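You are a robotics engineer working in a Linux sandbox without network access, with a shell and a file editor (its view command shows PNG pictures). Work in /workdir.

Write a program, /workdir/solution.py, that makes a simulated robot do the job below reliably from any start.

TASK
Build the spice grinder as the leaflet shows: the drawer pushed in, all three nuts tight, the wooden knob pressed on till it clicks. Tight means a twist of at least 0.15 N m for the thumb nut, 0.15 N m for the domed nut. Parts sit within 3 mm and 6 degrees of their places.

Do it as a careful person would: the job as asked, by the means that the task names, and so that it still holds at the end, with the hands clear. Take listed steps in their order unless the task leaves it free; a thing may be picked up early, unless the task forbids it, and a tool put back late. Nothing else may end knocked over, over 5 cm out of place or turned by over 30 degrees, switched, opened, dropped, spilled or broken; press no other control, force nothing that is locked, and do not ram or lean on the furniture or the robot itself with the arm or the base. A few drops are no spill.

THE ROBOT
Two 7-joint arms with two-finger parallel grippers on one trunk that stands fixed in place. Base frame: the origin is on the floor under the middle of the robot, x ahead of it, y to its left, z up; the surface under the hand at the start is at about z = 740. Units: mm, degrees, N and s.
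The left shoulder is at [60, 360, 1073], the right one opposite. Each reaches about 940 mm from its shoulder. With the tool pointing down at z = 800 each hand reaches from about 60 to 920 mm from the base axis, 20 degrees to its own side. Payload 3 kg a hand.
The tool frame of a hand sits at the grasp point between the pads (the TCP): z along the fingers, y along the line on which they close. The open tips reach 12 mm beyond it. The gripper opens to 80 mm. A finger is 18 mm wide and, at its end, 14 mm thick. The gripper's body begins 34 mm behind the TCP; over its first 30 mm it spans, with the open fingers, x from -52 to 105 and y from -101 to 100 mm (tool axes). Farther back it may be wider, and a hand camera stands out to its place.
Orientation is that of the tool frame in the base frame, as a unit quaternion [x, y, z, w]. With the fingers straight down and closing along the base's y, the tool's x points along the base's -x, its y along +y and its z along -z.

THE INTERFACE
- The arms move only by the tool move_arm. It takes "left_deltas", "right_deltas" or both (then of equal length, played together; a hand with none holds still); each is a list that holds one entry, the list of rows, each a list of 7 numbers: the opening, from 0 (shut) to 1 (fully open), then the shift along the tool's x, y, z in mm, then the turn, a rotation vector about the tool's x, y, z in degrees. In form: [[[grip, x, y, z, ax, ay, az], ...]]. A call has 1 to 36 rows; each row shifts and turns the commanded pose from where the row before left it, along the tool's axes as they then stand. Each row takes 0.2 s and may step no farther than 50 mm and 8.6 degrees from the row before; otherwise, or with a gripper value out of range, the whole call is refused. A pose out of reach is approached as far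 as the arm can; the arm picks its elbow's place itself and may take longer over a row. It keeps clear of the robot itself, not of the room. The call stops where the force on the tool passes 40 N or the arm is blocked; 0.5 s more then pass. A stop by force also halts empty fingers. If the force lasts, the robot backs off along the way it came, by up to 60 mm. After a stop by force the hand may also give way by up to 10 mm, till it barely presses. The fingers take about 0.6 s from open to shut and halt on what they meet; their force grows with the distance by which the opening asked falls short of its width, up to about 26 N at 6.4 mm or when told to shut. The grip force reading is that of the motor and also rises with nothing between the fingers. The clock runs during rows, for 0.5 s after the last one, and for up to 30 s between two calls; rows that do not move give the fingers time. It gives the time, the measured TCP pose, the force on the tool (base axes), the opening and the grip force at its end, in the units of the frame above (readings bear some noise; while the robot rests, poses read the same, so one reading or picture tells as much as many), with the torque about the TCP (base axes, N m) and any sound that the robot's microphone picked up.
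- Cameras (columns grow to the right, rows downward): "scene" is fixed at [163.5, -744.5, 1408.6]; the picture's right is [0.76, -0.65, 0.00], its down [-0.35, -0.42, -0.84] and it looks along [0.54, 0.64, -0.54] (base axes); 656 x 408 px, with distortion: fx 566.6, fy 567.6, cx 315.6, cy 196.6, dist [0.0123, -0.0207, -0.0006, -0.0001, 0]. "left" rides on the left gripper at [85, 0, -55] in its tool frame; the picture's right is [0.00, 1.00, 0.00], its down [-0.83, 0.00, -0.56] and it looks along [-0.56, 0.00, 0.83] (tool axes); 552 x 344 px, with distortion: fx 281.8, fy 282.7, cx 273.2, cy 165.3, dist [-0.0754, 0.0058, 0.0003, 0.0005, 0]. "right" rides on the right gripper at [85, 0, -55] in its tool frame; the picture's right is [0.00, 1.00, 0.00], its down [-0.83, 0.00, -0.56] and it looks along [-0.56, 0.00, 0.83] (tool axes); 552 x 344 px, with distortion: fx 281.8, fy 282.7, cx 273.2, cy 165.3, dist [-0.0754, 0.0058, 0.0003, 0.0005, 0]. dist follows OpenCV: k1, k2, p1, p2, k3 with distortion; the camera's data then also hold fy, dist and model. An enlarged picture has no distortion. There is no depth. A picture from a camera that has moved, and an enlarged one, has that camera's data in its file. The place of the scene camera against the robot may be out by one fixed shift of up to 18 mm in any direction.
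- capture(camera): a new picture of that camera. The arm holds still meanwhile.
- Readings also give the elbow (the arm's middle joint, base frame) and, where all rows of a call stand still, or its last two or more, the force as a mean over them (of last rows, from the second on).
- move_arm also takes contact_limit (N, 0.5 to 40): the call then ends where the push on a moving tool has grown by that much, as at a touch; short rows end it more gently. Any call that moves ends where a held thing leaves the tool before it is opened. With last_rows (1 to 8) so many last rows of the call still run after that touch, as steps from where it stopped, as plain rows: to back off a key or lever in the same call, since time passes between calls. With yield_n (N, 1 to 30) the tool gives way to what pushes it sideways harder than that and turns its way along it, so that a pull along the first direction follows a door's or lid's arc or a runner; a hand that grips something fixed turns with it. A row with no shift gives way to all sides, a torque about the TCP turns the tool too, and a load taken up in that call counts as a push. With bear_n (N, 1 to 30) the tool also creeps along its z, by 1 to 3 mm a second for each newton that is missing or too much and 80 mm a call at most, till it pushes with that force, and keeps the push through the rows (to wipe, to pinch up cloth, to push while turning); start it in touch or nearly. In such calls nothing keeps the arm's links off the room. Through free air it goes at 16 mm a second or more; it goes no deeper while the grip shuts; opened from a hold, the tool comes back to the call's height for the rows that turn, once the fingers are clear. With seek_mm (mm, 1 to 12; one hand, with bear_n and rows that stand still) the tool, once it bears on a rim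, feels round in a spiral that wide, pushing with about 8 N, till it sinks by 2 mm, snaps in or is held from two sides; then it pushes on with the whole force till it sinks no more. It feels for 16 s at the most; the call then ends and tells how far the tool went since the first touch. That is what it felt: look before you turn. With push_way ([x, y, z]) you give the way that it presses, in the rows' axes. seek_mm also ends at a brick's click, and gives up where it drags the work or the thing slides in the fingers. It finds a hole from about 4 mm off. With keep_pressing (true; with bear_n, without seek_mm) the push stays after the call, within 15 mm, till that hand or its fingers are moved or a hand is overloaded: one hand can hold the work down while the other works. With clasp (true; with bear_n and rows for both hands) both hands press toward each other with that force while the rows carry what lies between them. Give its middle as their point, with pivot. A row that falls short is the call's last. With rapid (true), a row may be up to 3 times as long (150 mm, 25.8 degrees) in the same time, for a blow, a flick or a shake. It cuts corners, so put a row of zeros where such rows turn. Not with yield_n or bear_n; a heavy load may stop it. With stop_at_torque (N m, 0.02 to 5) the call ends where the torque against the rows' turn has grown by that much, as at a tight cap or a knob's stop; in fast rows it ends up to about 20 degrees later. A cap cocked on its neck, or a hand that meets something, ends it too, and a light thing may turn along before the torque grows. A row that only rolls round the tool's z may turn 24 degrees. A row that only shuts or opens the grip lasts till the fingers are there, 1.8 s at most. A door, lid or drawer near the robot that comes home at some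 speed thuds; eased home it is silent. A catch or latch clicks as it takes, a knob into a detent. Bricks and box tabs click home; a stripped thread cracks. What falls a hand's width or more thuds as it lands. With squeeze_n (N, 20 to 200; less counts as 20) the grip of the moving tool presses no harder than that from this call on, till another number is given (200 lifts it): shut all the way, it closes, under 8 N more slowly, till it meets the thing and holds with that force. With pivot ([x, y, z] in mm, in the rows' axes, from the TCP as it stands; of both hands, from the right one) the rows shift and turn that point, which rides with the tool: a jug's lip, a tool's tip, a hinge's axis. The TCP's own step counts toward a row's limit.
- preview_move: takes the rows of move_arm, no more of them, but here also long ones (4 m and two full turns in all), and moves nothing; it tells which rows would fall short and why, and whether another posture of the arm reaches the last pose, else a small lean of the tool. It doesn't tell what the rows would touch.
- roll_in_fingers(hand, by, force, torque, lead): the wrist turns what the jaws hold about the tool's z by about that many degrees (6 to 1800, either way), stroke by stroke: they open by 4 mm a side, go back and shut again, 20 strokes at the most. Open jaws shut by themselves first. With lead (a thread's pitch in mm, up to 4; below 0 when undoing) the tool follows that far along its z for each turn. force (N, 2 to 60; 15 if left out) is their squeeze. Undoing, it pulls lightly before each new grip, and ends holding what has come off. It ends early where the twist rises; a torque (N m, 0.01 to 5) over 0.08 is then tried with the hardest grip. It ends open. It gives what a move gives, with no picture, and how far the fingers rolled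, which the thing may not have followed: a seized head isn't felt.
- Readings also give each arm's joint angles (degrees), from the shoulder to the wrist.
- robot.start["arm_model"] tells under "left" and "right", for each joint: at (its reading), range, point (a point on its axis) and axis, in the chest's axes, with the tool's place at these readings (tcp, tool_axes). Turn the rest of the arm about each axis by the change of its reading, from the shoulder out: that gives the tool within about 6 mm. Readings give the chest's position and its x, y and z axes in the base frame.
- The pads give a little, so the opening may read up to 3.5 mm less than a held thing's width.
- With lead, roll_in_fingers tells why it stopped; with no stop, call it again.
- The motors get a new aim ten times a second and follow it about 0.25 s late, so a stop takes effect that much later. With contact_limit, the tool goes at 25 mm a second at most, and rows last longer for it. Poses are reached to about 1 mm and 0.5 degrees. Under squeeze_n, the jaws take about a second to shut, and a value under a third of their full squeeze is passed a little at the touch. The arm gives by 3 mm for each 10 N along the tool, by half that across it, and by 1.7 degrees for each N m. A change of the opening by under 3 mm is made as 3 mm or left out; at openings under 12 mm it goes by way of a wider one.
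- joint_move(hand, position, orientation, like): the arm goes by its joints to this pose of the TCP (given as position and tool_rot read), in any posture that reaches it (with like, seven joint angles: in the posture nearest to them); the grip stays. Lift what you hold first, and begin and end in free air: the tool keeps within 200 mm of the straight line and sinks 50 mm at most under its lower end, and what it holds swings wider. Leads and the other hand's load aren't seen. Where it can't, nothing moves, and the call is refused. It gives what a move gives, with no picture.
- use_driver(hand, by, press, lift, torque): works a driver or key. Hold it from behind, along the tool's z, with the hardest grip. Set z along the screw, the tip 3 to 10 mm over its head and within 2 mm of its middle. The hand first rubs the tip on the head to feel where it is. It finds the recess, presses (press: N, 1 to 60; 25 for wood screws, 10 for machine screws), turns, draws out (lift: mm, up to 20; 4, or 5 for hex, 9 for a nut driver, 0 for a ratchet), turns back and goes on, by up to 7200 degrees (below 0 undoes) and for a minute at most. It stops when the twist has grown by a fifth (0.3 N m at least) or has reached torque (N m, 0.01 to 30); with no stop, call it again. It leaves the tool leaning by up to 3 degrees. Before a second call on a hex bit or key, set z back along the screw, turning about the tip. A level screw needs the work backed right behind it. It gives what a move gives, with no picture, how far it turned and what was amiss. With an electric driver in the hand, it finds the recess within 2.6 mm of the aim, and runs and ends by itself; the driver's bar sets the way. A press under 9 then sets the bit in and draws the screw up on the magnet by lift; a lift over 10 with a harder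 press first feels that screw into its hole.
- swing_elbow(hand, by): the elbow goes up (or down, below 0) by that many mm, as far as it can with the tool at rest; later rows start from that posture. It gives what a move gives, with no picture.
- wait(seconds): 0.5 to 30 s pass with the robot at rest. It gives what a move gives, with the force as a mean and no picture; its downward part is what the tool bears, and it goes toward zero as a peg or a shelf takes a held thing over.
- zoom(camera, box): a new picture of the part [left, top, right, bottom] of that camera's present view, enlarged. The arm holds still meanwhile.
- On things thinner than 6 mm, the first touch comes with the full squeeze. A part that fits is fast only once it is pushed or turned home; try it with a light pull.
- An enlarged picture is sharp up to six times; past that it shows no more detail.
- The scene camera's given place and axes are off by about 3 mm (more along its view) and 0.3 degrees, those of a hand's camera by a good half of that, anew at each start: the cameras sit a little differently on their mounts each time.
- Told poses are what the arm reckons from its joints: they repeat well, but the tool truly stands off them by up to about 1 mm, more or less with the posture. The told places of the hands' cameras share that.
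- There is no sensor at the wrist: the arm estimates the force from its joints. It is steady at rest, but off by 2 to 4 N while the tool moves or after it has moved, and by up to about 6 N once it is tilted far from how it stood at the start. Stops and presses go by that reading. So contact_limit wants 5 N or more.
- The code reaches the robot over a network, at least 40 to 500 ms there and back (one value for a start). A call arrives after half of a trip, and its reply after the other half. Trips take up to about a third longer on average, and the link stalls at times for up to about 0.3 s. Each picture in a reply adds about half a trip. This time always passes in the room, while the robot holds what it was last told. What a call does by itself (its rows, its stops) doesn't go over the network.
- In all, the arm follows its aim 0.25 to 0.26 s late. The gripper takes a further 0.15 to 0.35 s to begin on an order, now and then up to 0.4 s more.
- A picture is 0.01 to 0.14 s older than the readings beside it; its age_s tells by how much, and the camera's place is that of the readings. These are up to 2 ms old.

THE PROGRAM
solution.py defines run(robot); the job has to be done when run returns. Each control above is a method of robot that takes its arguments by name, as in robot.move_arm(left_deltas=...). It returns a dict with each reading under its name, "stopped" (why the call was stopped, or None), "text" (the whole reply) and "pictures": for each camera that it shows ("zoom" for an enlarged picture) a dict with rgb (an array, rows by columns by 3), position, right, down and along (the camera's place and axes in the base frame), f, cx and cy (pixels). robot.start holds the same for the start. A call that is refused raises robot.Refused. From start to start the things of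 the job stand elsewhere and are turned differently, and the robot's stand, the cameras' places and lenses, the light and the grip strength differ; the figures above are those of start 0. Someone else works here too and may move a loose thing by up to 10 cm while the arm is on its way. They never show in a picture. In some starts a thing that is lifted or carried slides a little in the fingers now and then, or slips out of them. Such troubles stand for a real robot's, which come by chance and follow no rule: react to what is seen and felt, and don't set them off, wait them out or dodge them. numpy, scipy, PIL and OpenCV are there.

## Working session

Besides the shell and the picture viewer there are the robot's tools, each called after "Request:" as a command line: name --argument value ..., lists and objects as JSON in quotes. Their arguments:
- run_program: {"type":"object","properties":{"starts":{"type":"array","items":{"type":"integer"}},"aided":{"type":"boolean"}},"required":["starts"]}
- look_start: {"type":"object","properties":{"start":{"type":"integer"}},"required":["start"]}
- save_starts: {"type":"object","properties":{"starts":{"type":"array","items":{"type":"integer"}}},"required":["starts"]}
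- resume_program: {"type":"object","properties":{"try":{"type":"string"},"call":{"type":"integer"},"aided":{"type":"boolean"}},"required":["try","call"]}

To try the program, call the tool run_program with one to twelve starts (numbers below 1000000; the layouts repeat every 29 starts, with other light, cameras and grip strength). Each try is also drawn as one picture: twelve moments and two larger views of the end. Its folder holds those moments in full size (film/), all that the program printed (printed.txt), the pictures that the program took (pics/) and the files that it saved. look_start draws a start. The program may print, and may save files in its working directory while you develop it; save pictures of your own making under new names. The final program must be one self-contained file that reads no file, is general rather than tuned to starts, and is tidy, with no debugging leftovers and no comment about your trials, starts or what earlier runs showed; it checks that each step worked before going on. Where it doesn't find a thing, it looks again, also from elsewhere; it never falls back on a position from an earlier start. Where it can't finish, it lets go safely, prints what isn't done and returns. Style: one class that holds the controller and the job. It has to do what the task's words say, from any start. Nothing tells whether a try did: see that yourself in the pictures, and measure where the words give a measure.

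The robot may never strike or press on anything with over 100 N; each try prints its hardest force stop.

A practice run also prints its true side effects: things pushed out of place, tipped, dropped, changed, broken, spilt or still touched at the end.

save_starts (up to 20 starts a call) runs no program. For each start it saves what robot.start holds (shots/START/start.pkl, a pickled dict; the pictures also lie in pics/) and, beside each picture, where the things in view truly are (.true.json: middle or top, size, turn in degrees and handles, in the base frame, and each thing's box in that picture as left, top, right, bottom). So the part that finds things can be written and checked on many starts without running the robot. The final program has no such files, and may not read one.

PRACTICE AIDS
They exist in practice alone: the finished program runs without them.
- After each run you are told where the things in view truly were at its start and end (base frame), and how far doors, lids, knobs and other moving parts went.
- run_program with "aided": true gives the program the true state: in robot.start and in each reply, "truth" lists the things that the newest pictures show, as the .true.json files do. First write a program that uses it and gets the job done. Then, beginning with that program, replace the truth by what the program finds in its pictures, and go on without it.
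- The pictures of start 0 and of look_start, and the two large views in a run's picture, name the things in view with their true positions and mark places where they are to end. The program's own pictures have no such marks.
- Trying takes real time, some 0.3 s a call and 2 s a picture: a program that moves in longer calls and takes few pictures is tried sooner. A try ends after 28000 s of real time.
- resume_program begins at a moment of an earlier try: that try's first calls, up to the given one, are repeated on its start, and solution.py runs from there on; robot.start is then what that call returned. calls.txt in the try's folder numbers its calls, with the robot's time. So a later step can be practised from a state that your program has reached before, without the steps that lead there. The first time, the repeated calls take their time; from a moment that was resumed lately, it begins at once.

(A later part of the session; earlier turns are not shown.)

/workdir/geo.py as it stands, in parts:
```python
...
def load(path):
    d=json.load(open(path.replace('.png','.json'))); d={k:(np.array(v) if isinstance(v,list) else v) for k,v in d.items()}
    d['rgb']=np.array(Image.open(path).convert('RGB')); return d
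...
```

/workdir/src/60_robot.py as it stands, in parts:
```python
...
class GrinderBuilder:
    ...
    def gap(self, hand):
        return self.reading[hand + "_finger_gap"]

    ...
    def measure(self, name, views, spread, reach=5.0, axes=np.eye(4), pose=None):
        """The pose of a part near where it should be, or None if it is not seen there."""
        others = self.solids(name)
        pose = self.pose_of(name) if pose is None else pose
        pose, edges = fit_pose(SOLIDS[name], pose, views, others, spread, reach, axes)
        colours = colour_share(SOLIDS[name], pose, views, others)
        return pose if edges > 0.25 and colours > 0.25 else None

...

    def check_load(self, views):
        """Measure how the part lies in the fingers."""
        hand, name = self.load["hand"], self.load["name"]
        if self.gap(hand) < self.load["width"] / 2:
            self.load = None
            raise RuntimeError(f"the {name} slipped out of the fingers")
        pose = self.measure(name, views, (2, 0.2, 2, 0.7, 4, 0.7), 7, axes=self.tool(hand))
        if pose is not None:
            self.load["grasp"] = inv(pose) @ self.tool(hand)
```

```bash
cd /workdir && cat src/70_job.py devhooks.py e1.py build.py
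```

```text
    def check_neighbours(self, name, view):
        """Stop if something that should show near a part is gone from its place."""
        for other in self.loose:
            if norm(self.loose[other][:2, 3] - self.loose[name][:2, 3]) < 170:
                solids = placed(SOLIDS[other], self.loose[other])
                colour = main_colour(solids)
                points = np.vstack([surface_points(s, 2) for s in solids if s["colour"] == colour])
                votes = colour_votes([view], colour, points, self.solids())
                if len(votes) > 0.15 * len(points) and votes.mean() < 0.15:
                    raise RuntimeError(f"the {other} has been moved")

    def opening_side(self, views):
        """Above 0 if the case's dark opening shows where it is expected, below 0 if opposite."""
        face = np.array([(x, -56.3, z) for x in range(-35, 36, 5) for z in range(20, 52, 5)])
        closed = [dict(solid, holes=()) for solid in self.solids()]
        evidence = 0.0
        for sign, yaw in ((1, 0), (-1, 180)):
            points = carry(self.loose["case"] @ turn(z=yaw), face)
            dark, wood = (colour_votes(views, c, points, closed).sum() for c in ("black", "dark wood"))
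            evidence += sign * (dark - wood)
        return evidence / len(face)

    # ------------------------------------------------------------ taking and putting down

    def pick(self, name, hand, way):
        self.stand_by(*set(HANDS) - {hand})
        self.opening[hand] = way["opening"]
        before = self.loose[name] @ way["taken"] @ shift(z=-45)
        self.travel(hand, raised(before, HIGH - before[2, 3]))
        self.check_neighbours(name, self.look(hand))
        if not self.move(hand, before):
            raise RuntimeError(f"the hand met something over the {name}")
        self.relocate(name, self.look(hand, carry(self.loose[name], cloud(name))))
        grasp = self.loose[name] @ way["taken"]
        self.settle(hand, grasp @ shift(z=-40), 0.6)
        if not self.move(hand, grasp, step=5, contact_limit=10):
            self.withdraw(hand, 45)
            raise RuntimeError(f"the fingers met something at the {name}")
        self.settle(hand, grasp, 0.6)
        self.set_opening(hand, 0)
        if abs(self.gap(hand) - way["width"]) > min(4.0, way["width"] / 2):
            self.set_opening(hand, way["opening"])
            self.withdraw(hand, 45)
            raise RuntimeError(f"the fingers missed the {name}")
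        self.load = dict(hand=hand, name=name, grasp=way["grasp"], width=way["width"])
        self.move(hand, raised(self.tool(hand), 22), step=6)
        self.check_load([])

    def let_go(self):
        """Open the fingers and draw them back; returns where the part was left."""
        hand, name = self.load["hand"], self.load["name"]
        pose = self.pose_of(name)
        self.set_opening(hand, self.gap(hand) + 9)
        self.load, self.loose[name] = None, pose
        self.withdraw(hand, 45)
        return pose

    def put_down(self, goal):
        hand, name = self.load["hand"], self.load["name"]
        self.travel(hand, raised(goal, 18) @ self.load["grasp"], floor=0)
        self.check_load([self.look(hand, carry(self.pose_of(name), cloud(name)))])
        self.settle(hand, raised(goal, 12) @ self.load["grasp"], 0.6)
        self.move(hand, raised(goal, -2) @ self.load["grasp"], step=3,
                  contact_limit=14 if name == "case" else 6)
        left = self.let_go()
        self.loose[name] = on_table(*left[:2, 3], yaw_of(left))

    def free_places(self, name, case):
        """Poses on the table, each with a cost, where a part is handy and in no one's way."""
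        radius = norm(cloud(name)[:, :2], axis=1).max()
        points = self.points(name)
        low, tall = (cKDTree(points[points[:, 2] > TABLE_Z + z, :2]) for z in (-5, 35))
        rooms = [CASE_ROOM, *(() if "drawer" in self.fitted else DRAWER_ROOM)]
        spots = []
        for x, y in itertools.product(range(440, 741, 20), range(-440, 441, 20)):
            local = carry(inv(case), (x, y, TABLE_Z + np.ptp(cloud(name)[:, 2])))
            free = min(low.query((x, y))[0] - 25, tall.query((x, y))[0] - 45,
                       *(distance_to(room, local) for room in rooms)) - radius
            if free > 0:
                way = norm(self.pose_of(name)[:2, 3] - (x, y))
                spots.append((way / 60 + max(0, 35 - free) / 6, x, y))
        yaws = range(0, 360, 30) if is_round(name) else range(-135, -44, 30) if name == "drawer" \
            else (-45, 0, 45, 135, 180, 225)
        chosen = []
        for cost, x, y in sorted(spots):
            if all(np.hypot(x - u, y - v) > 60 for _, u, v in chosen):
                chosen.append((cost, x, y))
        return [(on_table(x, y, yaw), cost) for cost, x, y in chosen[:6] for yaw in yaws]

    def bring(self, name, goals, case):
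        """Take a part to one of some places on the table, first moving what hems it in."""
        for _ in range(3):
            choice = None if self.covered(name) else self.plan(name, goals, False)
            if choice:
                self.pick(name, *choice[:2])
                self.put_down(choice[2])
                return
            self.set_aside(self.neighbour(name), case, depth=1)
        raise RuntimeError(f"the {name} cannot be taken")

    def set_aside(self, name, case, depth=0):
        goals = self.free_places(name, case)
        if depth == 0:
            return self.bring(name, goals, case)
        choice = self.plan(name, goals, False)
        if choice is None:
            raise RuntimeError(f"the {name} cannot be taken")
        self.pick(name, *choice[:2])
        self.put_down(choice[2])

    def covered(self, name):
        """Whether something lies on a part."""
        return clearance(SOLIDS[name], [raised(self.loose[name], 7)], self.points(name)) < -0.5

    def neighbour(self, name):
        """The nearest small part beside a given one."""
        own = cKDTree(carry(self.loose[name], cloud(name)))
        gaps = {other: own.query(carry(pose, cloud(other)))[0].min()
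                for other, pose in self.loose.items() if other in SEATS and other != name}
        if min(gaps.values(), default=np.inf) > 90:
            raise RuntimeError(f"the {name} is out of reach")
        return min(gaps, key=gaps.get)

    def take(self, name, lead=np.eye(4)):
        """Pick a part up in a hold that can fit it; returns its seat on the case."""
        for _ in range(4):
            case, seat = self.loose["case"], SEATS[name][0]
            yaws = range(0, 360, 15) if is_round(name) else (0, 180) if name == "bridge" else (0,)
            goals = [(case @ seat @ turn(z=yaw) @ lead, 0) for yaw in yaws]
            choice = None if self.covered(name) else self.plan(name, goals, True)
            if choice:
                self.pick(name, *choice[:2])
                return inv(case) @ choice[2] @ inv(lead)
            if self.covered(name):
                self.set_aside(self.neighbour(name), case)
            else:
                self.set_aside(name, case)
        raise RuntimeError(f"no hold was found for the {name}")

    # ------------------------------------------------------------ the steps

    def in_the_way(self, case):
        """The things that would hinder the work with the case at this pose."""
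        names = []
        for name in self.loose:
            if name != "case" and norm(self.loose[name][:2, 3] - case[:2, 3]) < 520:
                points = carry(inv(case) @ self.loose[name], cloud(name)[::5])
                lane = () if name == "drawer" or "drawer" in self.fitted else DRAWER_ROOM
                if any(distance_to(room, points).min() < 0 for room in (CASE_ROOM, *lane)):
                    names.append(name)
        return names

    def station_case(self):
        """Have the case where both hands can work on it, with room before its opening."""
        now = self.loose["case"]
        x, y, yaw = *now[:2, 3], wrap(yaw_of(now) + 90)
        handy = 555 < x < 715 and -85 < y < 125 and abs(yaw) < 115
        stations = [(0.0, now)] if handy else []
        for u, v, a in itertools.product(range(580, 701, 20), range(-60, 101, 20), range(-105, 106, 15)):
            cost = (6 + np.hypot(u - x, v - y) / 60 + np.hypot(u - 650, v - 20) / 50
                    + abs(wrap(a - yaw)) / 60 + abs(a) / 100)
            stations.append((cost, on_table(u, v, a - 90)))
        options = []
        for cost, station in stations:
            names = self.in_the_way(station)
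            if not {"leaflet", "rest", "bridge"} & set(names):
                options.append((cost + 7 * len(names), station, names))
        for _, station, names in sorted(options, key=lambda option: option[0])[:40]:
            if station is now or names or self.plan("case", [(station, 0)], False):
                for name in names:
                    self.set_aside(name, station)
                if station is not now:
                    self.bring("case", [(station, 0)], station)
                return
        raise RuntimeError("there is no room to work on the case")

    def aim(self, name, seat):
        """Measure the case and the part in hand; returns the pose the part is to reach."""
        hand, guide = self.load["hand"], SEATS[name][2]
        view = self.look(hand)
        case = self.measure("case", [view], (2, 2, 1, 0.25, 0.25, 1), reach=6)
        if case is None:
            raise RuntimeError("the case is not where it was")
        self.loose["case"] = case
        held = carry(self.pose_of(name), cloud(name))
        close = self.look(hand, held) if np.ptp(held, axis=0).max() < 70 else view
        self.check_load([close])
        goal = case @ seat
        if guide != "case":
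            spread = (0.8, 0.8, 0.3, 0.4, 0.4, 0.5)
            pose = self.measure(guide, [view, close], spread, reach=3)
            if pose is not None:
                self.fitted[guide] = inv(case) @ pose
                top = (0, 0, 0) if guide == "bridge" else (46, 0, 25) if guide == "crank" else (0, 0, 95)
                offset = carry(pose, top) - carry(case @ SEATS[guide][0], top)
                goal = shift(*offset[:2]) @ goal
        return goal

    def lower(self, name, seat, slack):
        """Lower the part in hand on to its seat, until it is no more than slack above it."""
        hand, entry = self.load["hand"], SEATS[name][1] - seat[2, 3]
        top = self.points(*self.loose.keys() - {"case"}, name)[:, 2].max() - TABLE_Z - seat[2, 3]
        goal = self.loose["case"] @ seat
        self.travel(hand, raised(goal, max(top, entry) + 12) @ self.load["grasp"], floor=0)
        if top > entry + 10:
            goal = self.aim(name, seat)
            self.settle(hand, raised(goal, top + 8) @ self.load["grasp"], 0.6)

        def left():
            return self.pose_of(name)[2, 3] - goal[2, 3]

        for _ in range(3):
            self.move(hand, raised(goal, entry + 8) @ self.load["grasp"], step=10)
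            goal = self.aim(name, seat)
            self.settle(hand, raised(goal, entry + 2.5) @ self.load["grasp"])
            self.move(hand, raised(goal, -2) @ self.load["grasp"], step=3, contact_limit=6)
            if left() > slack:
                down = [float(v) for v in -self.tool(hand)[2, :3]]
                self.stay(hand, 4, bear_n=9, seek_mm=4, push_way=down)
            if left() <= slack:
                return
            self.move(hand, raised(self.tool(hand), max(0, entry + 8 - left())), step=5)
        raise RuntimeError(f"the {name} does not go on")

    def confirm(self, hand, name, seat, tolerance=2.5):
        """Look whether a part that was let go sits in its seat."""
        self.fitted[name] = seat
        self.loose.pop(name, None)
        view = self.look(hand)
        case = self.measure("case", [view], (2, 2, 1, 0.25, 0.25, 1), reach=6)
        if case is not None:
            self.loose["case"] = case
        close = self.look(hand, carry(self.pose_of(name), cloud(name)))
        pose = self.measure(name, [close], (1, 1, 3, 2, 2, 1), reach=7)
        if pose is not None:
            self.fitted[name] = inv(self.loose["case"]) @ pose
        error = inv(seat) @ self.fitted[name]
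        return pose is not None and norm(error[:3, 3]) < tolerance and tilt_of(error) < 5

    def fit_part(self, name):
        seat = self.take(name)
        hand = self.load["hand"]
        self.lower(name, seat, 6.5 if name == "bridge" else 2.0)
        self.let_go()
        if not self.confirm(hand, name, seat):
            raise RuntimeError(f"the {name} is not seated")

    def fit_drawer(self):
        seat = self.take("drawer", lead=shift(y=-48))
        hand = self.load["hand"]
        self.travel(hand, self.loose["case"] @ seat @ shift(0, -122, 10) @ self.load["grasp"], floor=0)
        for side, rise in ((0, 0), (0, 0), (1, 0), (-1, 0), (0, 1), (0, -1)):
            goal = self.aim("drawer", seat) @ shift(side, 0, 1.2 + rise)
            self.settle(hand, goal @ shift(y=-112) @ self.load["grasp"])
            self.move(hand, goal @ shift(y=-46) @ self.load["grasp"], step=4, contact_limit=6)
            if (inv(goal) @ self.pose_of("drawer"))[1, 3] > -60:
                break
            self.move(hand, goal @ shift(y=-114) @ self.load["grasp"], step=5)
        else:
            raise RuntimeError("the drawer does not go in")
        self.let_go()
        self.fitted["drawer"] = inv(self.loose["case"]) @ self.loose.pop("drawer")
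        self.push_drawer(hand)

    def push_drawer(self, hand):
        seat = SEATS["drawer"][0]
        touch = shift(0, -72, 30) @ turn(z=90) @ DOWN
        for force in (7, 10, 14):
            before = self.pose_of("drawer") @ shift(y=-12) @ touch
            self.opening[hand] = 0.0
            self.move(hand, raised(before, 55))
            self.move(hand, before, step=15)
            self.move(hand, self.loose["case"] @ seat @ shift(y=3) @ touch, step=3, contact_limit=force)
            self.move(hand, self.tool(hand) @ shift(x=12), step=6)
            self.opening[hand] = 80.0
            self.withdraw(hand, 50)
            if self.confirm(hand, "drawer", seat, 1.5):
                return
        raise RuntimeError("the drawer is not home")

    def screw(self, hand, turns, torque):
        """Turn a nut down by at most so many turns; tells whether it came up tight."""
        left = 360.0 * turns
        while left > 6:
            reply = self.call("roll_in_fingers", hand=hand, by=min(left, 1800), force=15,
                              torque=torque, lead=1.0)
            self.opening[hand] = self.gap(hand)
            if "twist" in (reply["stopped"] or ""):
                return True
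            if reply["stopped"] or reply["fingers rolled"] < 1:
                raise RuntimeError("the fingers lost the nut")
            left -= reply["fingers rolled"]
        return False

    def start_nut(self, name, turns):
        """Put a nut on its thread and run it down; tells whether it came up tight."""
        seat = self.take(name)
        hand = self.load["hand"]
        self.lower(name, seat, 8.0)
        self.fitted[name] = inv(self.loose["case"]) @ self.pose_of(name)
        self.load = None
        del self.loose[name]
        tight = self.screw(hand, turns, TIGHT)
        self.withdraw(hand, 45)
        self.confirm(hand, name, seat)
        return tight

    def tighten(self, name):
        """Take hold of a nut that is on its thread, and turn it tight."""
        height, width = ROUND_HOLDS[name]
        grasps = [levelled(self.pose_of(name)) @ shift(z=height) @ turn(z=a) @ DOWN for a in range(0, 360, 15)]
        costs = {hand: self.strain(hand, grasps, width + 12, self.points(name)) for hand in HANDS}
        hand = min(HANDS, key=lambda h: costs[h].min() + norm(self.tool(h)[:3, 3] - grasps[0][:3, 3]) / 100)
        grasp = grasps[np.argmin(costs[hand])]
        self.stand_by(*set(HANDS) - {hand})
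        self.opening[hand] = width + 12
        self.travel(hand, raised(grasp, 45))
        hold = inv(levelled(self.pose_of(name))) @ grasp
        self.confirm(hand, name, self.fitted[name])
        grasp = levelled(self.pose_of(name)) @ hold
        self.settle(hand, raised(grasp, 20), 0.5)
        self.move(hand, grasp, step=4, contact_limit=8)
        self.settle(hand, grasp, 0.4)
        tight = self.screw(hand, 8, TIGHT)
        self.withdraw(hand, 45)
        if not (self.confirm(hand, name, SEATS[name][0]) and tight):
            raise RuntimeError(f"the {name} is not tight")

    def find_opening(self, views):
        """Settle which way round the case stands."""
        evidence = self.opening_side(views)
        if abs(evidence) < 0.4:
            evidence += self.opening_side(self.sweep(SURVEYS[1]))
        if evidence < 0:
            self.loose["case"] = self.loose["case"] @ turn(z=180)

    def steps(self):
        return [
            ("find", lambda: self.find_opening(self.survey())),
            ("case", self.station_case),
            ("drawer", self.fit_drawer),
            *[(name, functools.partial(self.fit_part, name)) for name in ("ring", "shaft", "hopper", "bridge")],
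            ("first thumb nut", lambda: self.start_nut("first thumb nut", 5.4)),
            ("second thumb nut", lambda: self.start_nut("second thumb nut", 9)),
            ("tighten", lambda: self.tighten("first thumb nut")),
            *[(name, functools.partial(self.fit_part, name)) for name in ("bushing", "collar")],
        ]


def run(robot):
    GrinderBuilder(robot).build()
import pickle, time, os, traceback, glob
np.set_printoptions(precision=2, suppress=True, linewidth=200)
LOG = open('log.txt', 'w', buffering=1)
VIEWS = []
def log(*a): print(*a, file=LOG)
def show(P): return 'None' if P is None else f"{P[:3,3].round(2)} y{yaw_of(P):.2f} t{tilt_of(P):.2f}"
_fit = fit_pose; LAST = {}
def fit_pose(*a, **k):
    P, q = _fit(*a, **k); LAST.update(q=q, P=P); return P, q
_share = colour_share
def colour_share(*a):
    c = _share(*a); LAST['c'] = c; return c
TRUE = {'spice grinder case':'case','grinder drawer':'drawer','grinding ring':'ring','cone shaft':'shaft','copper hopper':'hopper','iron bridge':'bridge','white bushing':'bushing','notched collar':'collar','red crank':'crank','domed nut':'domed nut','wooden knob':'knob','thumb nut':'thumb nut'}
class Dev(GrinderBuilder):
    n = 0; truth = {}; nv = 0; t0 = time.time()
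    def call(self, control, **kw):
        r = super().call(control, **kw); self.n += 1
        seen = {}
        for t in r.get('truth') or []: seen.setdefault(TRUE.get(t['name']), []).append(t)
        self.truth.update(seen)
        extra = ' | '.join(l[:200] for l in r['text'].split('\n') if not l.startswith(('left_','right_','chest','clock','left joints','right joints','stops so','stopped')))
        if control not in ('capture', 'zoom'):
            hs = [kw['hand']] if 'hand' in kw else [h for h in HANDS if h + '_deltas' in kw]; h = hs[0]
            opts = {k: v for k, v in kw.items() if not k.endswith('deltas') and k not in ('hand', 'push_way')}
            if r['stopped'] or extra or opts or VERBOSE:
                log(f"   #{self.n} {r['clock']:.0f}s {h[0]} {opts} p{r[h+'_position']} F{r[h+'_wrist_force']} gap {r[h+'_finger_gap']} {(r['stopped'] or '')[:90]} {extra}")
        return r
    def look(self, hand, around=None):
        v = super().look(hand, around); self.nv += 1; v['n'] = self.n
        pickle.dump(dict({k: x for k, x in v.items() if k != 'rgb'}, png=cv2.imencode('.png', v['rgb'][..., ::-1])[1], poses={n: self.pose_of(n) for n in self.names()}, truth=dict(self.truth), load=self.load, fitted=dict(self.fitted)), open(f'v{self.n:04}.pkl', 'wb'))
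        return v
    def measure(self, name, views, *a, **k):
        P0 = self.pose_of(name); P = super().measure(name, views, *a, **k)
        if views:
            Q = LAST['P']; T = self.truth.get('thumb nut' if 'thumb' in name else name); s = ''
            if T:
                size = max(x['high'][2] for x in SOLIDS[name][:2] if x['frame'][2,2] > .9) if name not in ('case', 'crank') else 147 if name == 'case' else 25
                c = carry(Q, (0, 0, size / 2)); t = min(T, key=lambda t: norm(c - t['centre']))
                s = f"true-err {c - t['centre']} yaw {t['yaw']} tilt {t['tilt']}"
            d = inv(views[0]['tool'])[:3, :3]
            log(f"  see #{views[-1]['n']} {name}: {'OK' if P is not None else 'FAIL'} q{LAST['q']:.2f} c{LAST['c']:.2f} {show(Q)} moved(tool) {d @ (Q - P0)[:3, 3]} {d @ rotation_of(Q @ inv(P0))} {s}")
        return P
    def settle(self, hand, pose, tolerance=0.25):
        n = self.n; super().settle(hand, pose, tolerance); e = inv(pose) @ self.tool(hand)
        if self.n - n > 4 or VERBOSE: log(f"  settle {self.n - n} calls err {e[:3,3]} {rotation_of(e)}")
    def pick(self, name, hand, way):
        P = self.loose[name] @ way['taken']; h, lean = heading_and_lean(P)
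        log(f" pick {name} {hand} at {P[:3,3].round(0)} heading {h:.0f} lean {lean.round(0)}"); super().pick(name, hand, way); log(f"  gap {self.gap(hand)}")
    def put_down(self, goal): log(f" put down {show(goal)}"); super().put_down(goal)
    def survey(self):
        v = super().survey(); log(' survey', {n[:6]: (*P[:2, 3].round().tolist(), round(yaw_of(P))) for n, P in self.loose.items()}); return v
    def opening_side(self, views):
        e = super().opening_side(views); log('  opening evidence', round(e, 2)); return e
    def confirm(self, hand, name, seat, *a):
        ok = super().confirm(hand, name, seat, *a); log(f"  confirm {name} {ok} {show(inv(seat) @ self.fitted[name]) if name in self.fitted else ''}"); return ok
    STATE = ('opening', 'camera_fix', 'table_colour', 'loose', 'fitted', 'load', 'arms', 'n', 'lens')
    def mark(self, label):
        log(f"== {label} (call {self.n}, {self.reading['clock']:.0f} s, real {time.time() - self.t0:.0f})")
        pickle.dump({k: getattr(self, k, None) for k in self.STATE}, open(f'state{self.n:04}.pkl', 'wb'))
    def devrun(self, first=None, last=None):
        go = first is None
        for label, step in self.steps():
            go = go or label == first
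            if go:
                self.mark(label)
                try: step()
                except Exception: log(traceback.format_exc()[-900:]); print('FAILED', label); return
                if label == last: break
        self.mark('end')
VERBOSE = False
def resumed(robot, tr, n):
    b = Dev(robot); b.__dict__.update(pickle.load(open(f'/workdir/runs/{tr}/state{n:04}.pkl', 'rb'))); return b
def run(robot):
    Dev(robot).devrun()
VERBOSE=True
def run(robot):
    print(os.getcwd(), os.path.exists('/workdir/poses.pkl'))
    Dev(robot).devrun(last='bridge')
import glob,sys
def text(dev=False):
    s='\n'.join(open(f).read().rstrip('\n')+'\n' for f in sorted(glob.glob('/workdir/src/*.py')))
    return s
if __name__=='__main__':
    s=text()
    open('/workdir/core.py','w').write(s)
    extra=''.join('\n\n'+open(f).read() for f in sys.argv[1:] if f!='core')
    if sys.argv[1:]!=['core']: open('/workdir/solution.py','w').write(s+extra)
```

```bash
cd /workdir && cat src/30_edges.py src/40_search.py src/50_arm.py dv.py
```

```text
# ---------------------------------------------------------------- measuring by edges

def project(view, points):
    """Pixels of points in a view, and whether each lies in the picture."""
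    x, y, depth = np.moveaxis(carry(inv(view["camera"]), points), -1, 0)
    x, y = x / np.maximum(depth, 1.0), y / np.maximum(depth, 1.0)
    k1, k2, p1, p2, k3 = view["dist"]
    square = np.minimum(x * x + y * y, 2.0)
    gain = 1 + square * (k1 + square * (k2 + square * k3))
    u = view["cx"] + view["fx"] * (x * gain + 2 * p1 * x * y + p2 * (square + 2 * x * x))
    v = view["cy"] + view["fy"] * (y * gain + 2 * p2 * x * y + p1 * (square + 2 * y * y))
    height, width = view["rgb"].shape[:2]
    shown = (depth > 1) & (u > 2) & (u < width - 3) & (v > 2) & (v < height - 3)
    return np.stack([u, v], axis=-1), shown


def sample(image, pixels):
    return cv2.remap(image, pixels.astype(np.float32), None, cv2.INTER_LINEAR,
                     borderMode=cv2.BORDER_REPLICATE)


def visible_edges(solids, view, others):
    """Points, tangents and weights of the edges of placed solids that a view shows."""
    eye = view["camera"][:3, 3]
    size = max(np.max(solid["high"] - solid["low"]) for solid in solids)
    lines = [line for solid in solids for line in solid_edges(solid, eye, 0.6 + size / 50)]
    points, tangents = (np.vstack([line[k] for line in lines]) for k in (0, 1))
    sharp = np.concatenate([np.full(len(line[0]), line[2]) for line in lines])
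    beyond = points + 0.8 * (points - eye) / norm(points - eye, axis=1)[:, None]
    crease = np.any([inside(s, carry(inv(s["frame"]), beyond), 0.02) for s in solids], axis=0)
    keep = project(view, points)[1] & (sharp | ~crease)
    keep[keep] = ~hidden(points[keep], eye, solids + others + view["hands"])
    return points[keep], tangents[keep], np.where(crease, 0.4, 1.0)[keep]


def edge_evidence(view, points, tangents, reach):
    """Contrast across each model edge, at offsets of up to reach mm to both sides.

    Returns the offsets, the contrast there, and each edge's sideways direction.
    """
    pixels = project(view, points)[0]
    along = project(view, points + 0.1 * tangents)[0] - pixels
    along /= norm(along, axis=1)[:, None] + 1e-9
    across = along[:, ::-1] * (1, -1)
    moves = np.stack([project(view, points + 0.1 * axis)[0] - pixels for axis in np.eye(3)], 1)
    sideways = np.einsum("nij,nj->ni", moves, across) / 0.1
    scale = norm(sideways, axis=1)
    blur = max(0.7, np.median(scale) * reach / 14)
    image = cv2.GaussianBlur(view["rgb"].astype(np.float32), (0, 0), blur)
    offsets = np.linspace(-reach, reach, 41)
    line = pixels[:, None] + across[:, None] * (scale[:, None] * offsets)[..., None]
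    sides = [sum(sample(image, line + (side * across + k * along)[:, None] * blur)
                 for k in (-2, 0, 2)) / 3 for side in (-1, 1)]
    contrast = norm(sides[1] - sides[0], axis=-1) / (norm(sides[0] + sides[1], axis=-1) + 120)
    return offsets, contrast, sideways / scale[:, None]


def contrast_peaks(offsets, contrast):
    """Place and strength (0 to 1) of every local peak; strength 0 elsewhere."""
    before, peak, after = contrast[:, :-2], contrast[:, 1:-1], contrast[:, 2:]
    is_peak = (peak > before) & (peak >= after)
    nudge = 0.5 * (before - after) / np.minimum(before - 2 * peak + after, -1e-9)
    place = offsets[1:-1] + np.clip(nudge, -1, 1) * (offsets[1] - offsets[0])
    return place, is_peak * peak ** 2 / (peak ** 2 + 0.022 ** 2)


def solve_edges(place, strength, weight, jacobian, spread, drift, width, search):
    """The small move that lays the most model edges on peaks, within a prior spread."""
    step = np.zeros(6)
    if search:
        grid = np.arange(-24, 25) * width / 4
        score = (strength[:, None] * np.exp(-0.5 * ((grid[:, None] - place[:, None]) / width) ** 2))
        score = score.max(axis=2) * weight[:, None]
        draws = np.random.default_rng(0).normal(size=(600, 6)) * spread
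        for shrink in (1.0, 0.4, 0.15):
            trials = np.vstack([step, step + draws * shrink])
            cells = np.clip(np.rint(jacobian @ trials.T * 4 / width) + 24, 0, 48).astype(int)
            total = np.take_along_axis(score, cells, axis=1).sum(axis=0) / weight.sum()
            step = trials[np.argmax(total - 0.004 * (((trials + drift) / spread) ** 2).sum(axis=1))]
    for _ in range(8):
        error = place - (jacobian @ step)[:, None]
        belief = strength * np.exp(-0.5 * (error / width) ** 2)
        belief *= (weight / (belief.sum(axis=1) + 0.25))[:, None] * 30 / weight.sum() / width ** 2
        normal = jacobian.T @ (belief.sum(axis=1)[:, None] * jacobian) + np.diag(spread ** -2.0)
        pull = jacobian.T @ (belief * error).sum(axis=1) - (step + drift) / spread ** 2
        step = step + np.linalg.solve(normal, pull)
    error = place - (jacobian @ step)[:, None]
    return step, (strength * np.exp(-0.5 * (error / width) ** 2)).max(axis=1)


def fit_pose(solids, pose, views, others, spread, reach, axes=np.eye(4)):
    """Refine a pose by the edges in the views; returns it with the share of edges found.

    spread holds the likely shifts and turns along the given axes, and reach is how
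    far an edge may be from where the pose puts it.
    """
    spread, axes, drift = np.array(spread, float), axes[:3, :3], np.zeros(6)
    middle = np.mean([carry(s["frame"], (s["low"] + s["high"]) / 2) for s in solids], axis=0)
    distance = min(norm(view["camera"][:3, 3] - pose[:3, 3]) / view["fx"] for view in views)
    finest = max(1.2, 3.6 * distance)
    for stage, span in enumerate(np.geomspace(max(reach, finest), finest, 3)):
        centre, found = carry(pose, middle), []
        for view in views:
            points, tangents, weight = visible_edges(placed(solids, pose), view, others)
            if len(points):
                offsets, contrast, sideways = edge_evidence(view, points, tangents, span)
                levers = np.radians(np.cross(points - centre, sideways))
                found.append((*contrast_peaks(offsets, contrast), weight,
                              np.hstack([sideways @ axes, levers @ axes])))
        if sum(len(entry[0]) for entry in found) < 25:
            return pose, 0.0
        place, strength, weight, jacobian = (np.concatenate(column) for column in zip(*found))
        step, support = solve_edges(place, strength, weight, jacobian, spread, drift,
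                                    span / 6, search=stage == 0)
        drift += step
        pose = shift(*(centre + axes @ step[:3])) @ turn(*(axes @ step[3:])) @ shift(*-centre) @ pose
    return pose, float(np.average(support, weights=weight ** 3))


# ---------------------------------------------------------------- finding by colour

# Mean and spread of log brightness, log red/green and log blue/green, against the table's.
COLOURS = {
    "table": ((-0.15, 0.0, 0.0), (0.7, 0.055, 0.06)),
    "black": ((-1.7, 0.11, 0.14), (0.4, 0.09, 0.1)),
    "grey": ((-0.1, 0.15, 0.1), (0.45, 0.07, 0.07)),
    "brass": ((-0.6, 0.37, -0.8), (0.6, 0.13, 0.25)),
    "copper": ((-0.9, 0.8, -0.48), (0.7, 0.2, 0.2)),
    "dark wood": ((-1.0, 0.45, -0.08), (0.5, 0.08, 0.09)),
    "pale wood": ((-0.5, 0.33, -0.21), (0.6, 0.07, 0.08)),
    "red": ((-1.1, 1.1, 0.05), (0.6, 0.25, 0.14)),
}
CELL = 2.5
GRID = np.stack(np.meshgrid(np.arange(280, 1200, CELL), np.arange(-680, 680, CELL),
                            indexing="ij"), axis=-1)


def table_colour(views):
    pixels = np.vstack([view["rgb"][::4, ::4].reshape(-1, 3) for view in views]).astype(float)
    green = (pixels[:, 1] > pixels[:, 0]) & (pixels[:, 1] > pixels[:, 2] * 1.04)
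    return np.median(pixels[green] if green.any() else pixels, axis=0)


def colour_maps(view):
    """How likely each pixel is to show each material."""
    if "maps" not in view:
        smooth = cv2.GaussianBlur(view["rgb"].astype(np.float32), (0, 0), 0.8)
        red, green, blue = np.moveaxis(np.log((smooth + 8) / (view["table"] + 8)), -1, 0)
        features = np.stack([green, red - green, blue - green], axis=-1)
        odds = {name: np.exp(-0.5 * (((features - mean) / spread) ** 2).sum(axis=-1))
                for name, (mean, spread) in COLOURS.items()}
        total = sum(odds.values()) + 0.01
        maps = {name: value / total for name, value in odds.items()}
        maps["paper"] = 1 - maps["table"]
        # Polished steel mirrors the table, and shows only by standing out from it.
        ground = cv2.medianBlur(view["rgb"][..., 1].copy(), 2 * round(view["fx"] / 18) + 1)
        contrast = np.abs(np.log((smooth[..., 1] + 8) / (ground + 8.0)))
        maps["steel"] = np.clip(contrast / 0.16, 0, 1) * (maps["table"] + maps["grey"])
        view["maps"] = {name: value.astype(np.float32) for name, value in maps.items()}
    return view["maps"]


def unexplained(view, solids):
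    """The pixels of a view that neither the solids nor the hands cover."""
    mask = np.ones(view["rgb"].shape[:2], np.float32)
    for solid in solids + view["hands"]:
        points = surface_points(solid, 4 + np.max(solid["high"] - solid["low"]) / 12)
        points = points[carry(inv(view["camera"]), points)[:, 2] > 20]
        if len(points) > 2:
            pixels = np.clip(project(view, points)[0], -5000, 5000).astype(np.int32)
            hull = cv2.convexHull(pixels)
            cv2.fillConvexPoly(mask, hull, 0)
            cv2.polylines(mask, [hull], True, 0, 4)
    return mask


def layer_maker(views, known):
    """Gives layer(colour, *heights): from -1 to 1, whether the views show that colour there."""
    masks = [unexplained(view, known) for view in views]
    coarse = cv2.resize(GRID, None, fx=0.25, fy=0.25)

    @functools.cache
    def layer(colour, *heights):
        total, weight = 0.0, 0.3
        for view, mask in zip(views, masks):
            share, seen = 0.0, 1.0
            for height in heights:
                plane = np.dstack([coarse, np.full(coarse.shape[:2], TABLE_Z + height)])
                pixels = cv2.resize(project(view, plane)[0].astype(np.float32), GRID.shape[1::-1])
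                share = np.maximum(share, sample(colour_maps(view)[colour], pixels))
                seen = seen * cv2.remap(mask, pixels, None, cv2.INTER_LINEAR)
            total, weight = total + seen * (2 * share - 1), weight + seen
        return total / weight

    return layer


def wall_distance(views):
    """The x at which the table ends ahead of the robot."""
    table = cv2.blur(layer_maker(views, [])("table", 0), (5, 5)) > 0.3
    ends = np.where(table, GRID[..., 0], 0).max(axis=0)
    return np.percentile(ends[(GRID[0, :, 1] > 50) & (GRID[0, :, 1] < 450)], 60)


def colour_probes(solids):
    """Points, in groups of one colour and height, that show of solids from above."""
    groups = {}
    for solid in solids:
        if solid["colour"] == "steel":
            along = np.linspace(solid["low"][2], solid["high"][2], 21 if len(solids) == 1 else 0)
            points = carry(solid["frame"], np.outer(along, UP))
        else:
            points = surface_points(solid, CELL) - 0.8 * UP
            points = points[inside(solid, carry(inv(solid["frame"]), points), 0.3)] + 0.8 * UP
            points = points[~hidden(points, 1e4 * UP, solids) & (points[:, 2] < 100)]
        step = max(4, round(np.ptp(points[:, 2]) / 8)) if len(points) else 1
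        for point in points:
            groups.setdefault((solid["colour"], round(point[2] / step) * step), []).append(point)
    return groups


def template_score(layer, groups, outline, yaw):
    """For every grid cell, how well the probes fit there with bare table round them."""
    half = int(norm(outline[:, :2], axis=1).max() / CELL) + 7

    def cells(points):
        return np.rint(carry(turn(z=yaw), points)[:, :2] / CELL).astype(np.int32) + half

    score, count = 0.0, sum(map(len, groups.values()))
    for (colour, height), points in groups.items():
        kernel = np.zeros((2 * half + 1,) * 2, np.float32)
        np.add.at(kernel, tuple(cells(points).T), 1 / count)
        score = score + cv2.filter2D(layer(colour, height), -1, kernel)
    outside = np.ones((2 * half + 1,) * 2, np.uint8)
    cv2.fillConvexPoly(outside, cv2.convexHull(cells(outline)[:, ::-1].copy()), 0)
    away = cv2.distanceTransform(outside, cv2.DIST_L2, 3)
    border = ((away > 0.5) & (away < 4)).astype(np.float32)
    top = max(height for _, height in groups)
    return (score + cv2.filter2D(layer("table", 0, top), -1, border / border.sum())) / 2


def candidates(layer, solids, lie, yaws, allowed, count):
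    """The likeliest poses of a part that lies in a given way, each with its score."""
    groups = colour_probes(placed(solids, lie))
    outline = np.vstack([surface_points(solid, 5) for solid in placed(solids, lie)])
    outline = outline[outline[:, 2] < 100]
    scores = np.array([template_score(layer, groups, outline, yaw) for yaw in yaws])
    scores[:, ~allowed] = -1
    found = []
    for _ in range(count):
        k, i, j = np.unravel_index(np.argmax(scores), scores.shape)
        found.append((scores[k, i, j], on_table(*GRID[i, j], yaws[k]) @ lie))
        similar = np.abs(wrap(np.array(yaws) - yaws[k])) < 35
        scores[similar, max(i - 6, 0):i + 7, max(j - 6, 0):j + 7] = -1
    return found


def colour_votes(views, colour, points, solids):
    """How likely each sighting of the points is to be of that colour."""
    votes = [np.zeros(0)]
    for view in views:
        pixels, seen = project(view, points)
        seen[seen] = ~hidden(points[seen], view["camera"][:3, 3], solids + view["hands"])
        if seen.any():
            votes.append(sample(colour_maps(view)[colour], pixels[seen][None])[0])
    return np.concatenate(votes)


def colour_share(solids, pose, views, others):
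    """The share of a part's visible surface that has the colour it should have."""
    solids, votes = placed(solids, pose), []
    spacing = 1 + max(np.max(s["high"] - s["low"]) for s in solids) / 20
    for solid in solids:
        if solid["colour"] != "steel" or len(solids) == 1:
            points = surface_points(solid, spacing)
            votes.append(colour_votes(views, solid["colour"], points, solids + others))
    votes = np.concatenate(votes)
    return votes.sum() / (len(votes) + 5)


def main_colour(solids):
    return max(solids, key=lambda solid: np.prod(solid["high"] - solid["low"]))["colour"]

# ---------------------------------------------------------------- reach and paths

# The arm avoids swinging its elbow, which is the third joint's work.
EASE = np.array([1, 1, 0.25, 1, 1, 1, 1])


def arm_model(start, hand):
    """The joints of an arm, in the base frame."""
    told, chest = start["arm_model"][hand], shift(*start["chest position"])
    chest[:3, :3] = np.transpose(start["chest axes"])
    tool = shift(*told["tcp"])
    tool[:3, :3] = np.transpose(told["tool_axes"])
    return dict(at=np.array(told["at"], float), range=np.array(told["range"], float),
                point=carry(chest, told["point"]), axis=np.array(told["axis"]) @ chest[:3, :3].T,
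                tool=chest @ tool)


def arm_motion(arm, joints):
    """Tool rotations, tool positions and Jacobians for rows of joint angles."""
    rotation, offset = np.tile(np.eye(3), (len(joints), 1, 1)), np.zeros((len(joints), 3))
    points, axes = [], []
    for point, axis, change in zip(arm["point"], arm["axis"], (joints - arm["at"]).T):
        points.append(rotation @ point + offset)
        axes.append(rotation @ axis)
        rotation = rotation @ Rotation.from_rotvec(np.outer(change, axis), degrees=True).as_matrix()
        offset = points[-1] - rotation @ point
    position = rotation @ arm["tool"][:3, 3] + offset
    columns = [np.hstack([np.cross(a, position - p) / 300, a]) for a, p in zip(axes, points)]
    return rotation @ arm["tool"][:3, :3], position, np.stack(columns, axis=-1)


def solve_arm(arm, poses):
    """Joint angles for tool poses with the elbow up, and the room left to the joints' ends."""
    poses = np.array(poses)
    joints = np.tile(arm["at"], (len(poses), 1))
    low, high = arm["range"].T.copy()
    low[3], low[4], high[4] = 36.0, -135.0, 135.0
    for count in range(30):
        rotation, position, jacobian = arm_motion(arm, joints)
        twist = Rotation.from_matrix(poses[:, :3, :3] @ rotation.transpose(0, 2, 1)).as_rotvec()
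        error = np.hstack([(poses[:, :3, 3] - position) / 300, twist])
        if count < 2:
            joints[:, 6] += np.degrees(np.sum(twist * jacobian[:, 3:, 6], axis=1))
            continue
        jacobian = jacobian * EASE
        normal = jacobian.transpose(0, 2, 1) @ jacobian + 0.003 * np.eye(7)
        step = np.degrees(np.linalg.solve(normal, jacobian.transpose(0, 2, 1) @ error[..., None]))
        joints += EASE * step[..., 0] / np.maximum(1, np.abs(step).max(axis=1) / 20)
        joints[:, :6] = np.clip(joints[:, :6], low[:6], high[:6])
    middle = (low[6] + high[6]) / 2
    joints[:, 6] = middle + wrap(joints[:, 6] - middle)
    room = np.minimum(joints - low, high - joints).min(axis=1)
    return joints, np.where(norm(error, axis=1) < 0.005, room, -1.0)


def heading_and_lean(pose):
    heading = yaw_of(pose @ DOWN)
    return heading, rotation_of(inv(turn(z=heading) @ DOWN) @ pose)


def between(start, end, step=45.0, long_way=False):
    """Poses from after start to end: straight on, turning about the vertical and leaning."""
    (heading, lean), (last_heading, last_lean) = heading_and_lean(start), heading_and_lean(end)
    swing = wrap(last_heading - heading)
    swing -= 360 * np.sign(swing) * long_way
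    way = end[:3, 3] - start[:3, 3]
    count = int(max(norm(way) / step, (abs(swing) + norm(last_lean - lean)) / 8)) + 1
    return [shift(*(start[:3, 3] + f * way)) @ turn(z=heading + f * swing) @ DOWN
            @ turn(*(lean + f * (last_lean - lean))) for f in np.arange(1, count + 1) / count]


def clearance(solids, poses, points):
    """The least distance between points and solids that ride with the tool through poses."""
    least = 100.0
    for pose in poses:
        near = points[np.abs(points[:, :2] - pose[:2, 3]).max(axis=1) < 290]
        for solid in placed(solids, pose) if len(near) else ():
            least = min(least, distance_to(solid, carry(inv(solid["frame"]), near)).min())
    return least


def lowest(solids, pose):
    """The height over the table of the lowest corner of blocks at a pose."""
    corners = [carry(solid["frame"], list(itertools.product(*zip(solid["low"], solid["high"]))))
               for solid in placed(solids, pose)]
    return np.min(np.array(corners)[..., 2]) - TABLE_Z
import json,glob,os,sys,time,pickle
sys.path.insert(0,'/workdir')
import build
open('/workdir/core.py','w').write(build.text())
from core import *
from PIL import Image
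np.set_printoptions(precision=2,suppress=True,linewidth=160)
def loadview(path,gap=80):
    d=json.load(open(path[:-4]+'.json'))
    cam=np.eye(4); M=np.array([d['right'],d['down'],d['along']]).T; u,_,vt=np.linalg.svd(M); cam[:3,:3]=u@vt; cam[:3,3]=d['position']
    v=dict(rgb=np.array(Image.open(path).convert('RGB')),camera=cam,fx=d['f'],fy=d.get('fy',d['f']),cx=d['cx'],cy=d['cy'],dist=d.get('dist',[0]*5),path=path)
    v['tool']=cam@inv(MOUNT); v['hands']=placed(finger_solids(gap),v['tool'])
    return v
MOUNT=np.eye(4); MOUNT[:3,:3]=np.array([[0,1,0],[-0.827,0,-0.5623],[-0.5623,0,0.827]]).T; MOUNT[:3,3]=85,0,-55
NAMES={'spice grinder case':'case','grinder drawer':'drawer','grinding ring':'ring','cone shaft':'shaft','copper hopper':'hopper','iron bridge':'bridge','white bushing':'bushing','notched collar':'collar','red crank':'crank','domed nut':'domed nut','wooden knob':'knob','grinder parts rest':'rest','leaflet':'leaflet'}
def truepose(t):
    tl=t['tilt']; c=t['centre']
    if t['name']=='red crank' and tl: R=turn(z=t['yaw'])@turn(y=tl)
    elif t['name']=='wooden knob' and tl>45: R=turn(z=t['yaw']-180)@turn(y=tl)
    else: R=turn(z=t['yaw'])
    P=shift(*c)@R@shift(z=-t['size'][2]/2)
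    if tl==0 and t['foot_top_z'][0] in (740,750): P[2,3]=t['foot_top_z'][0]
    return P
def truth(start):
    f=glob.glob(f'/workdir/runs/01[23]_start{start}/truth.json')[0]; T=json.load(open(f)); out={}
    for n,l in T.items():
        if n=='thumb nut':
            for k,t in zip(('first','second'),l): out[k+' thumb nut']=truepose(t)
        else: out[NAMES[n]]=truepose(l[0])
    return out
def survey(start):
    d=glob.glob(f'/workdir/runs/01[23]_start{start}')[0]
    return [loadview(f) for f in sorted(glob.glob(d+'/pics/*.png')) if '/000_' not in f]
def draw(view,solids,others=(),scale=2,img=None,col=(255,0,255)):
    if img is None: img=cv2.resize(view['rgb'],None,fx=scale,fy=scale,interpolation=cv2.INTER_CUBIC)
    p,t,w=visible_edges(solids,view,list(others))
    for (u,v),k in zip(project(view,p)[0],w):
        cv2.circle(img,(int(round(((u+.5)*scale-.5)*4)),int(round(((v+.5)*scale-.5)*4))),4,col if k==1 else (0,255,255),-1,shift=2)
    return img
def sheet(imgs,out='/workdir/m1.png',cols=3):
    h=max(i.shape[0] for i in imgs); w=max(i.shape[1] for i in imgs); rows=(len(imgs)+cols-1)//cols
    M=np.zeros((h*rows,w*cols,3),np.uint8)
    for k,i in enumerate(imgs): M[k//cols*h:k//cols*h+i.shape[0],k%cols*w:k%cols*w+i.shape[1]]=i
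    Image.fromarray(M).save(out)
def show(P): return f"{P[:3,3].round(2)} yaw {yaw_of(P):.2f} tilt {tilt_of(P):.2f}"
def calibrated(start):
    V=survey(start)
    for h in (0,1):
        P,q=fit_pose(OPEN_PADS,np.eye(4),[dict(v,camera=MOUNT,hands=[]) for v in V[h::2]],[],(3,3,3,.01,.01,.01),9)
        for v in V[h::2]: v['camera']=v['tool']@inv(P)@MOUNT; v['hand']=HANDS[h]
    return V
def ready(start):
    V=calibrated(start)
    for h in (0,1):
        t=table_colour(V[h::2])
        for v in V[h::2]: v['table']=t
    return V
```

```bash
cd /workdir && python - <<'E'
import re
p='src/60_robot.py'; s=open(p).read()
old=s[s.index('    def check_load(self, views):'):]
new='''    def check_grip(self):
        if self.gap(self.load["hand"]) < self.load["width"] / 2:
            name, self.load = self.load["name"], None
            raise RuntimeError(f"the {name} slipped out of the fingers")

    def check_load(self, views):
        """Measure how the part lies in the fingers."""
        self.check_grip()
        tool = self.tool(self.load["hand"])
        pose = self.measure(self.load["name"], views, (2, 0.2, 2, 0.7, 4, 0.7), 7, axes=tool)
        if pose is not None:
            self.load["grasp"] = inv(pose) @ tool
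'''
s=s.replace(old,new); open(p,'w').write(s)
p='src/70_job.py'; s=open(p).read()
s=s.replace("self.check_load([])","self.check_grip()"); open(p,'w').write(s)
E
python build.py devhooks.py e1.py
```

```text
(no output)
```

Request:
run_program --starts '[1]' --aided true

```text
start 1: the program ran to its end; ended at 111 s after 57 calls; force stops 0; side effects: grinder drawer is still touched; picture: runs/016_start1/film.png
truly, at the start (base frame, mm): spice grinder case middle [707.0, 21.0, 813.0], turned -96.0 degrees; grinder drawer middle [674.0, 173.0, 762.0], turned -89.0 degrees; grinding ring middle [474.0, 0.0, 751.0], turned 90.0 degrees; cone shaft middle [759.0, 292.0, 791.0], turned -108.0 degrees; copper hopper middle [505.0, 264.0, 761.0], turned 15.0 degrees; iron bridge middle [729.0, -166.0, 754.0], turned -102.0 degrees; white bushing middle [835.0, 12.0, 747.0], turned -68.0 degrees; notched collar middle [745.0, -362.0, 744.0], turned 55.0 degrees; red crank middle [596.0, -285.0, 752.0], turned 74.0 degrees; thumb nut middle [529.0, -314.0, 747.0], turned 17.0 degrees; thumb nut middle [579.0, -118.0, 747.0], turned 94.0 degrees; domed nut middle [546.0, 50.0, 749.0], turned 24.0 degrees; wooden knob middle [504.0, -146.0, 754.0], turned -142.0 degrees; grinder parts rest middle [702.0, -160.0, 745.0], turned -102.0 degrees; leaflet middle [909.0, -348.0, 873.0], turned -90.0 degrees
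truly, at the end (base frame, mm): spice grinder case middle [699.0, 41.0, 813.0], turned -136.0 degrees; grinder drawer middle [599.0, 143.0, 788.0], turned -135.0 degrees; cone shaft middle [759.0, 292.0, 791.0], turned -108.0 degrees; copper hopper middle [505.0, 264.0, 761.0], turned 15.0 degrees; iron bridge middle [729.0, -166.0, 754.0], turned -102.0 degrees; white bushing middle [835.0, 12.0, 747.0], turned -68.0 degrees; notched collar middle [745.0, -362.0, 744.0], turned 55.0 degrees; red crank middle [596.0, -285.0, 752.0], turned 74.0 degrees; thumb nut middle [529.0, -314.0, 747.0], turned 17.0 degrees; thumb nut middle [579.0, -118.0, 747.0], turned 94.0 degrees; wooden knob middle [504.0, -146.0, 754.0], turned -142.0 degrees; grinder parts rest middle [702.0, -160.0, 745.0], turned -102.0 degrees
/workdir/runs/016_start1 True
FAILED drawer
```

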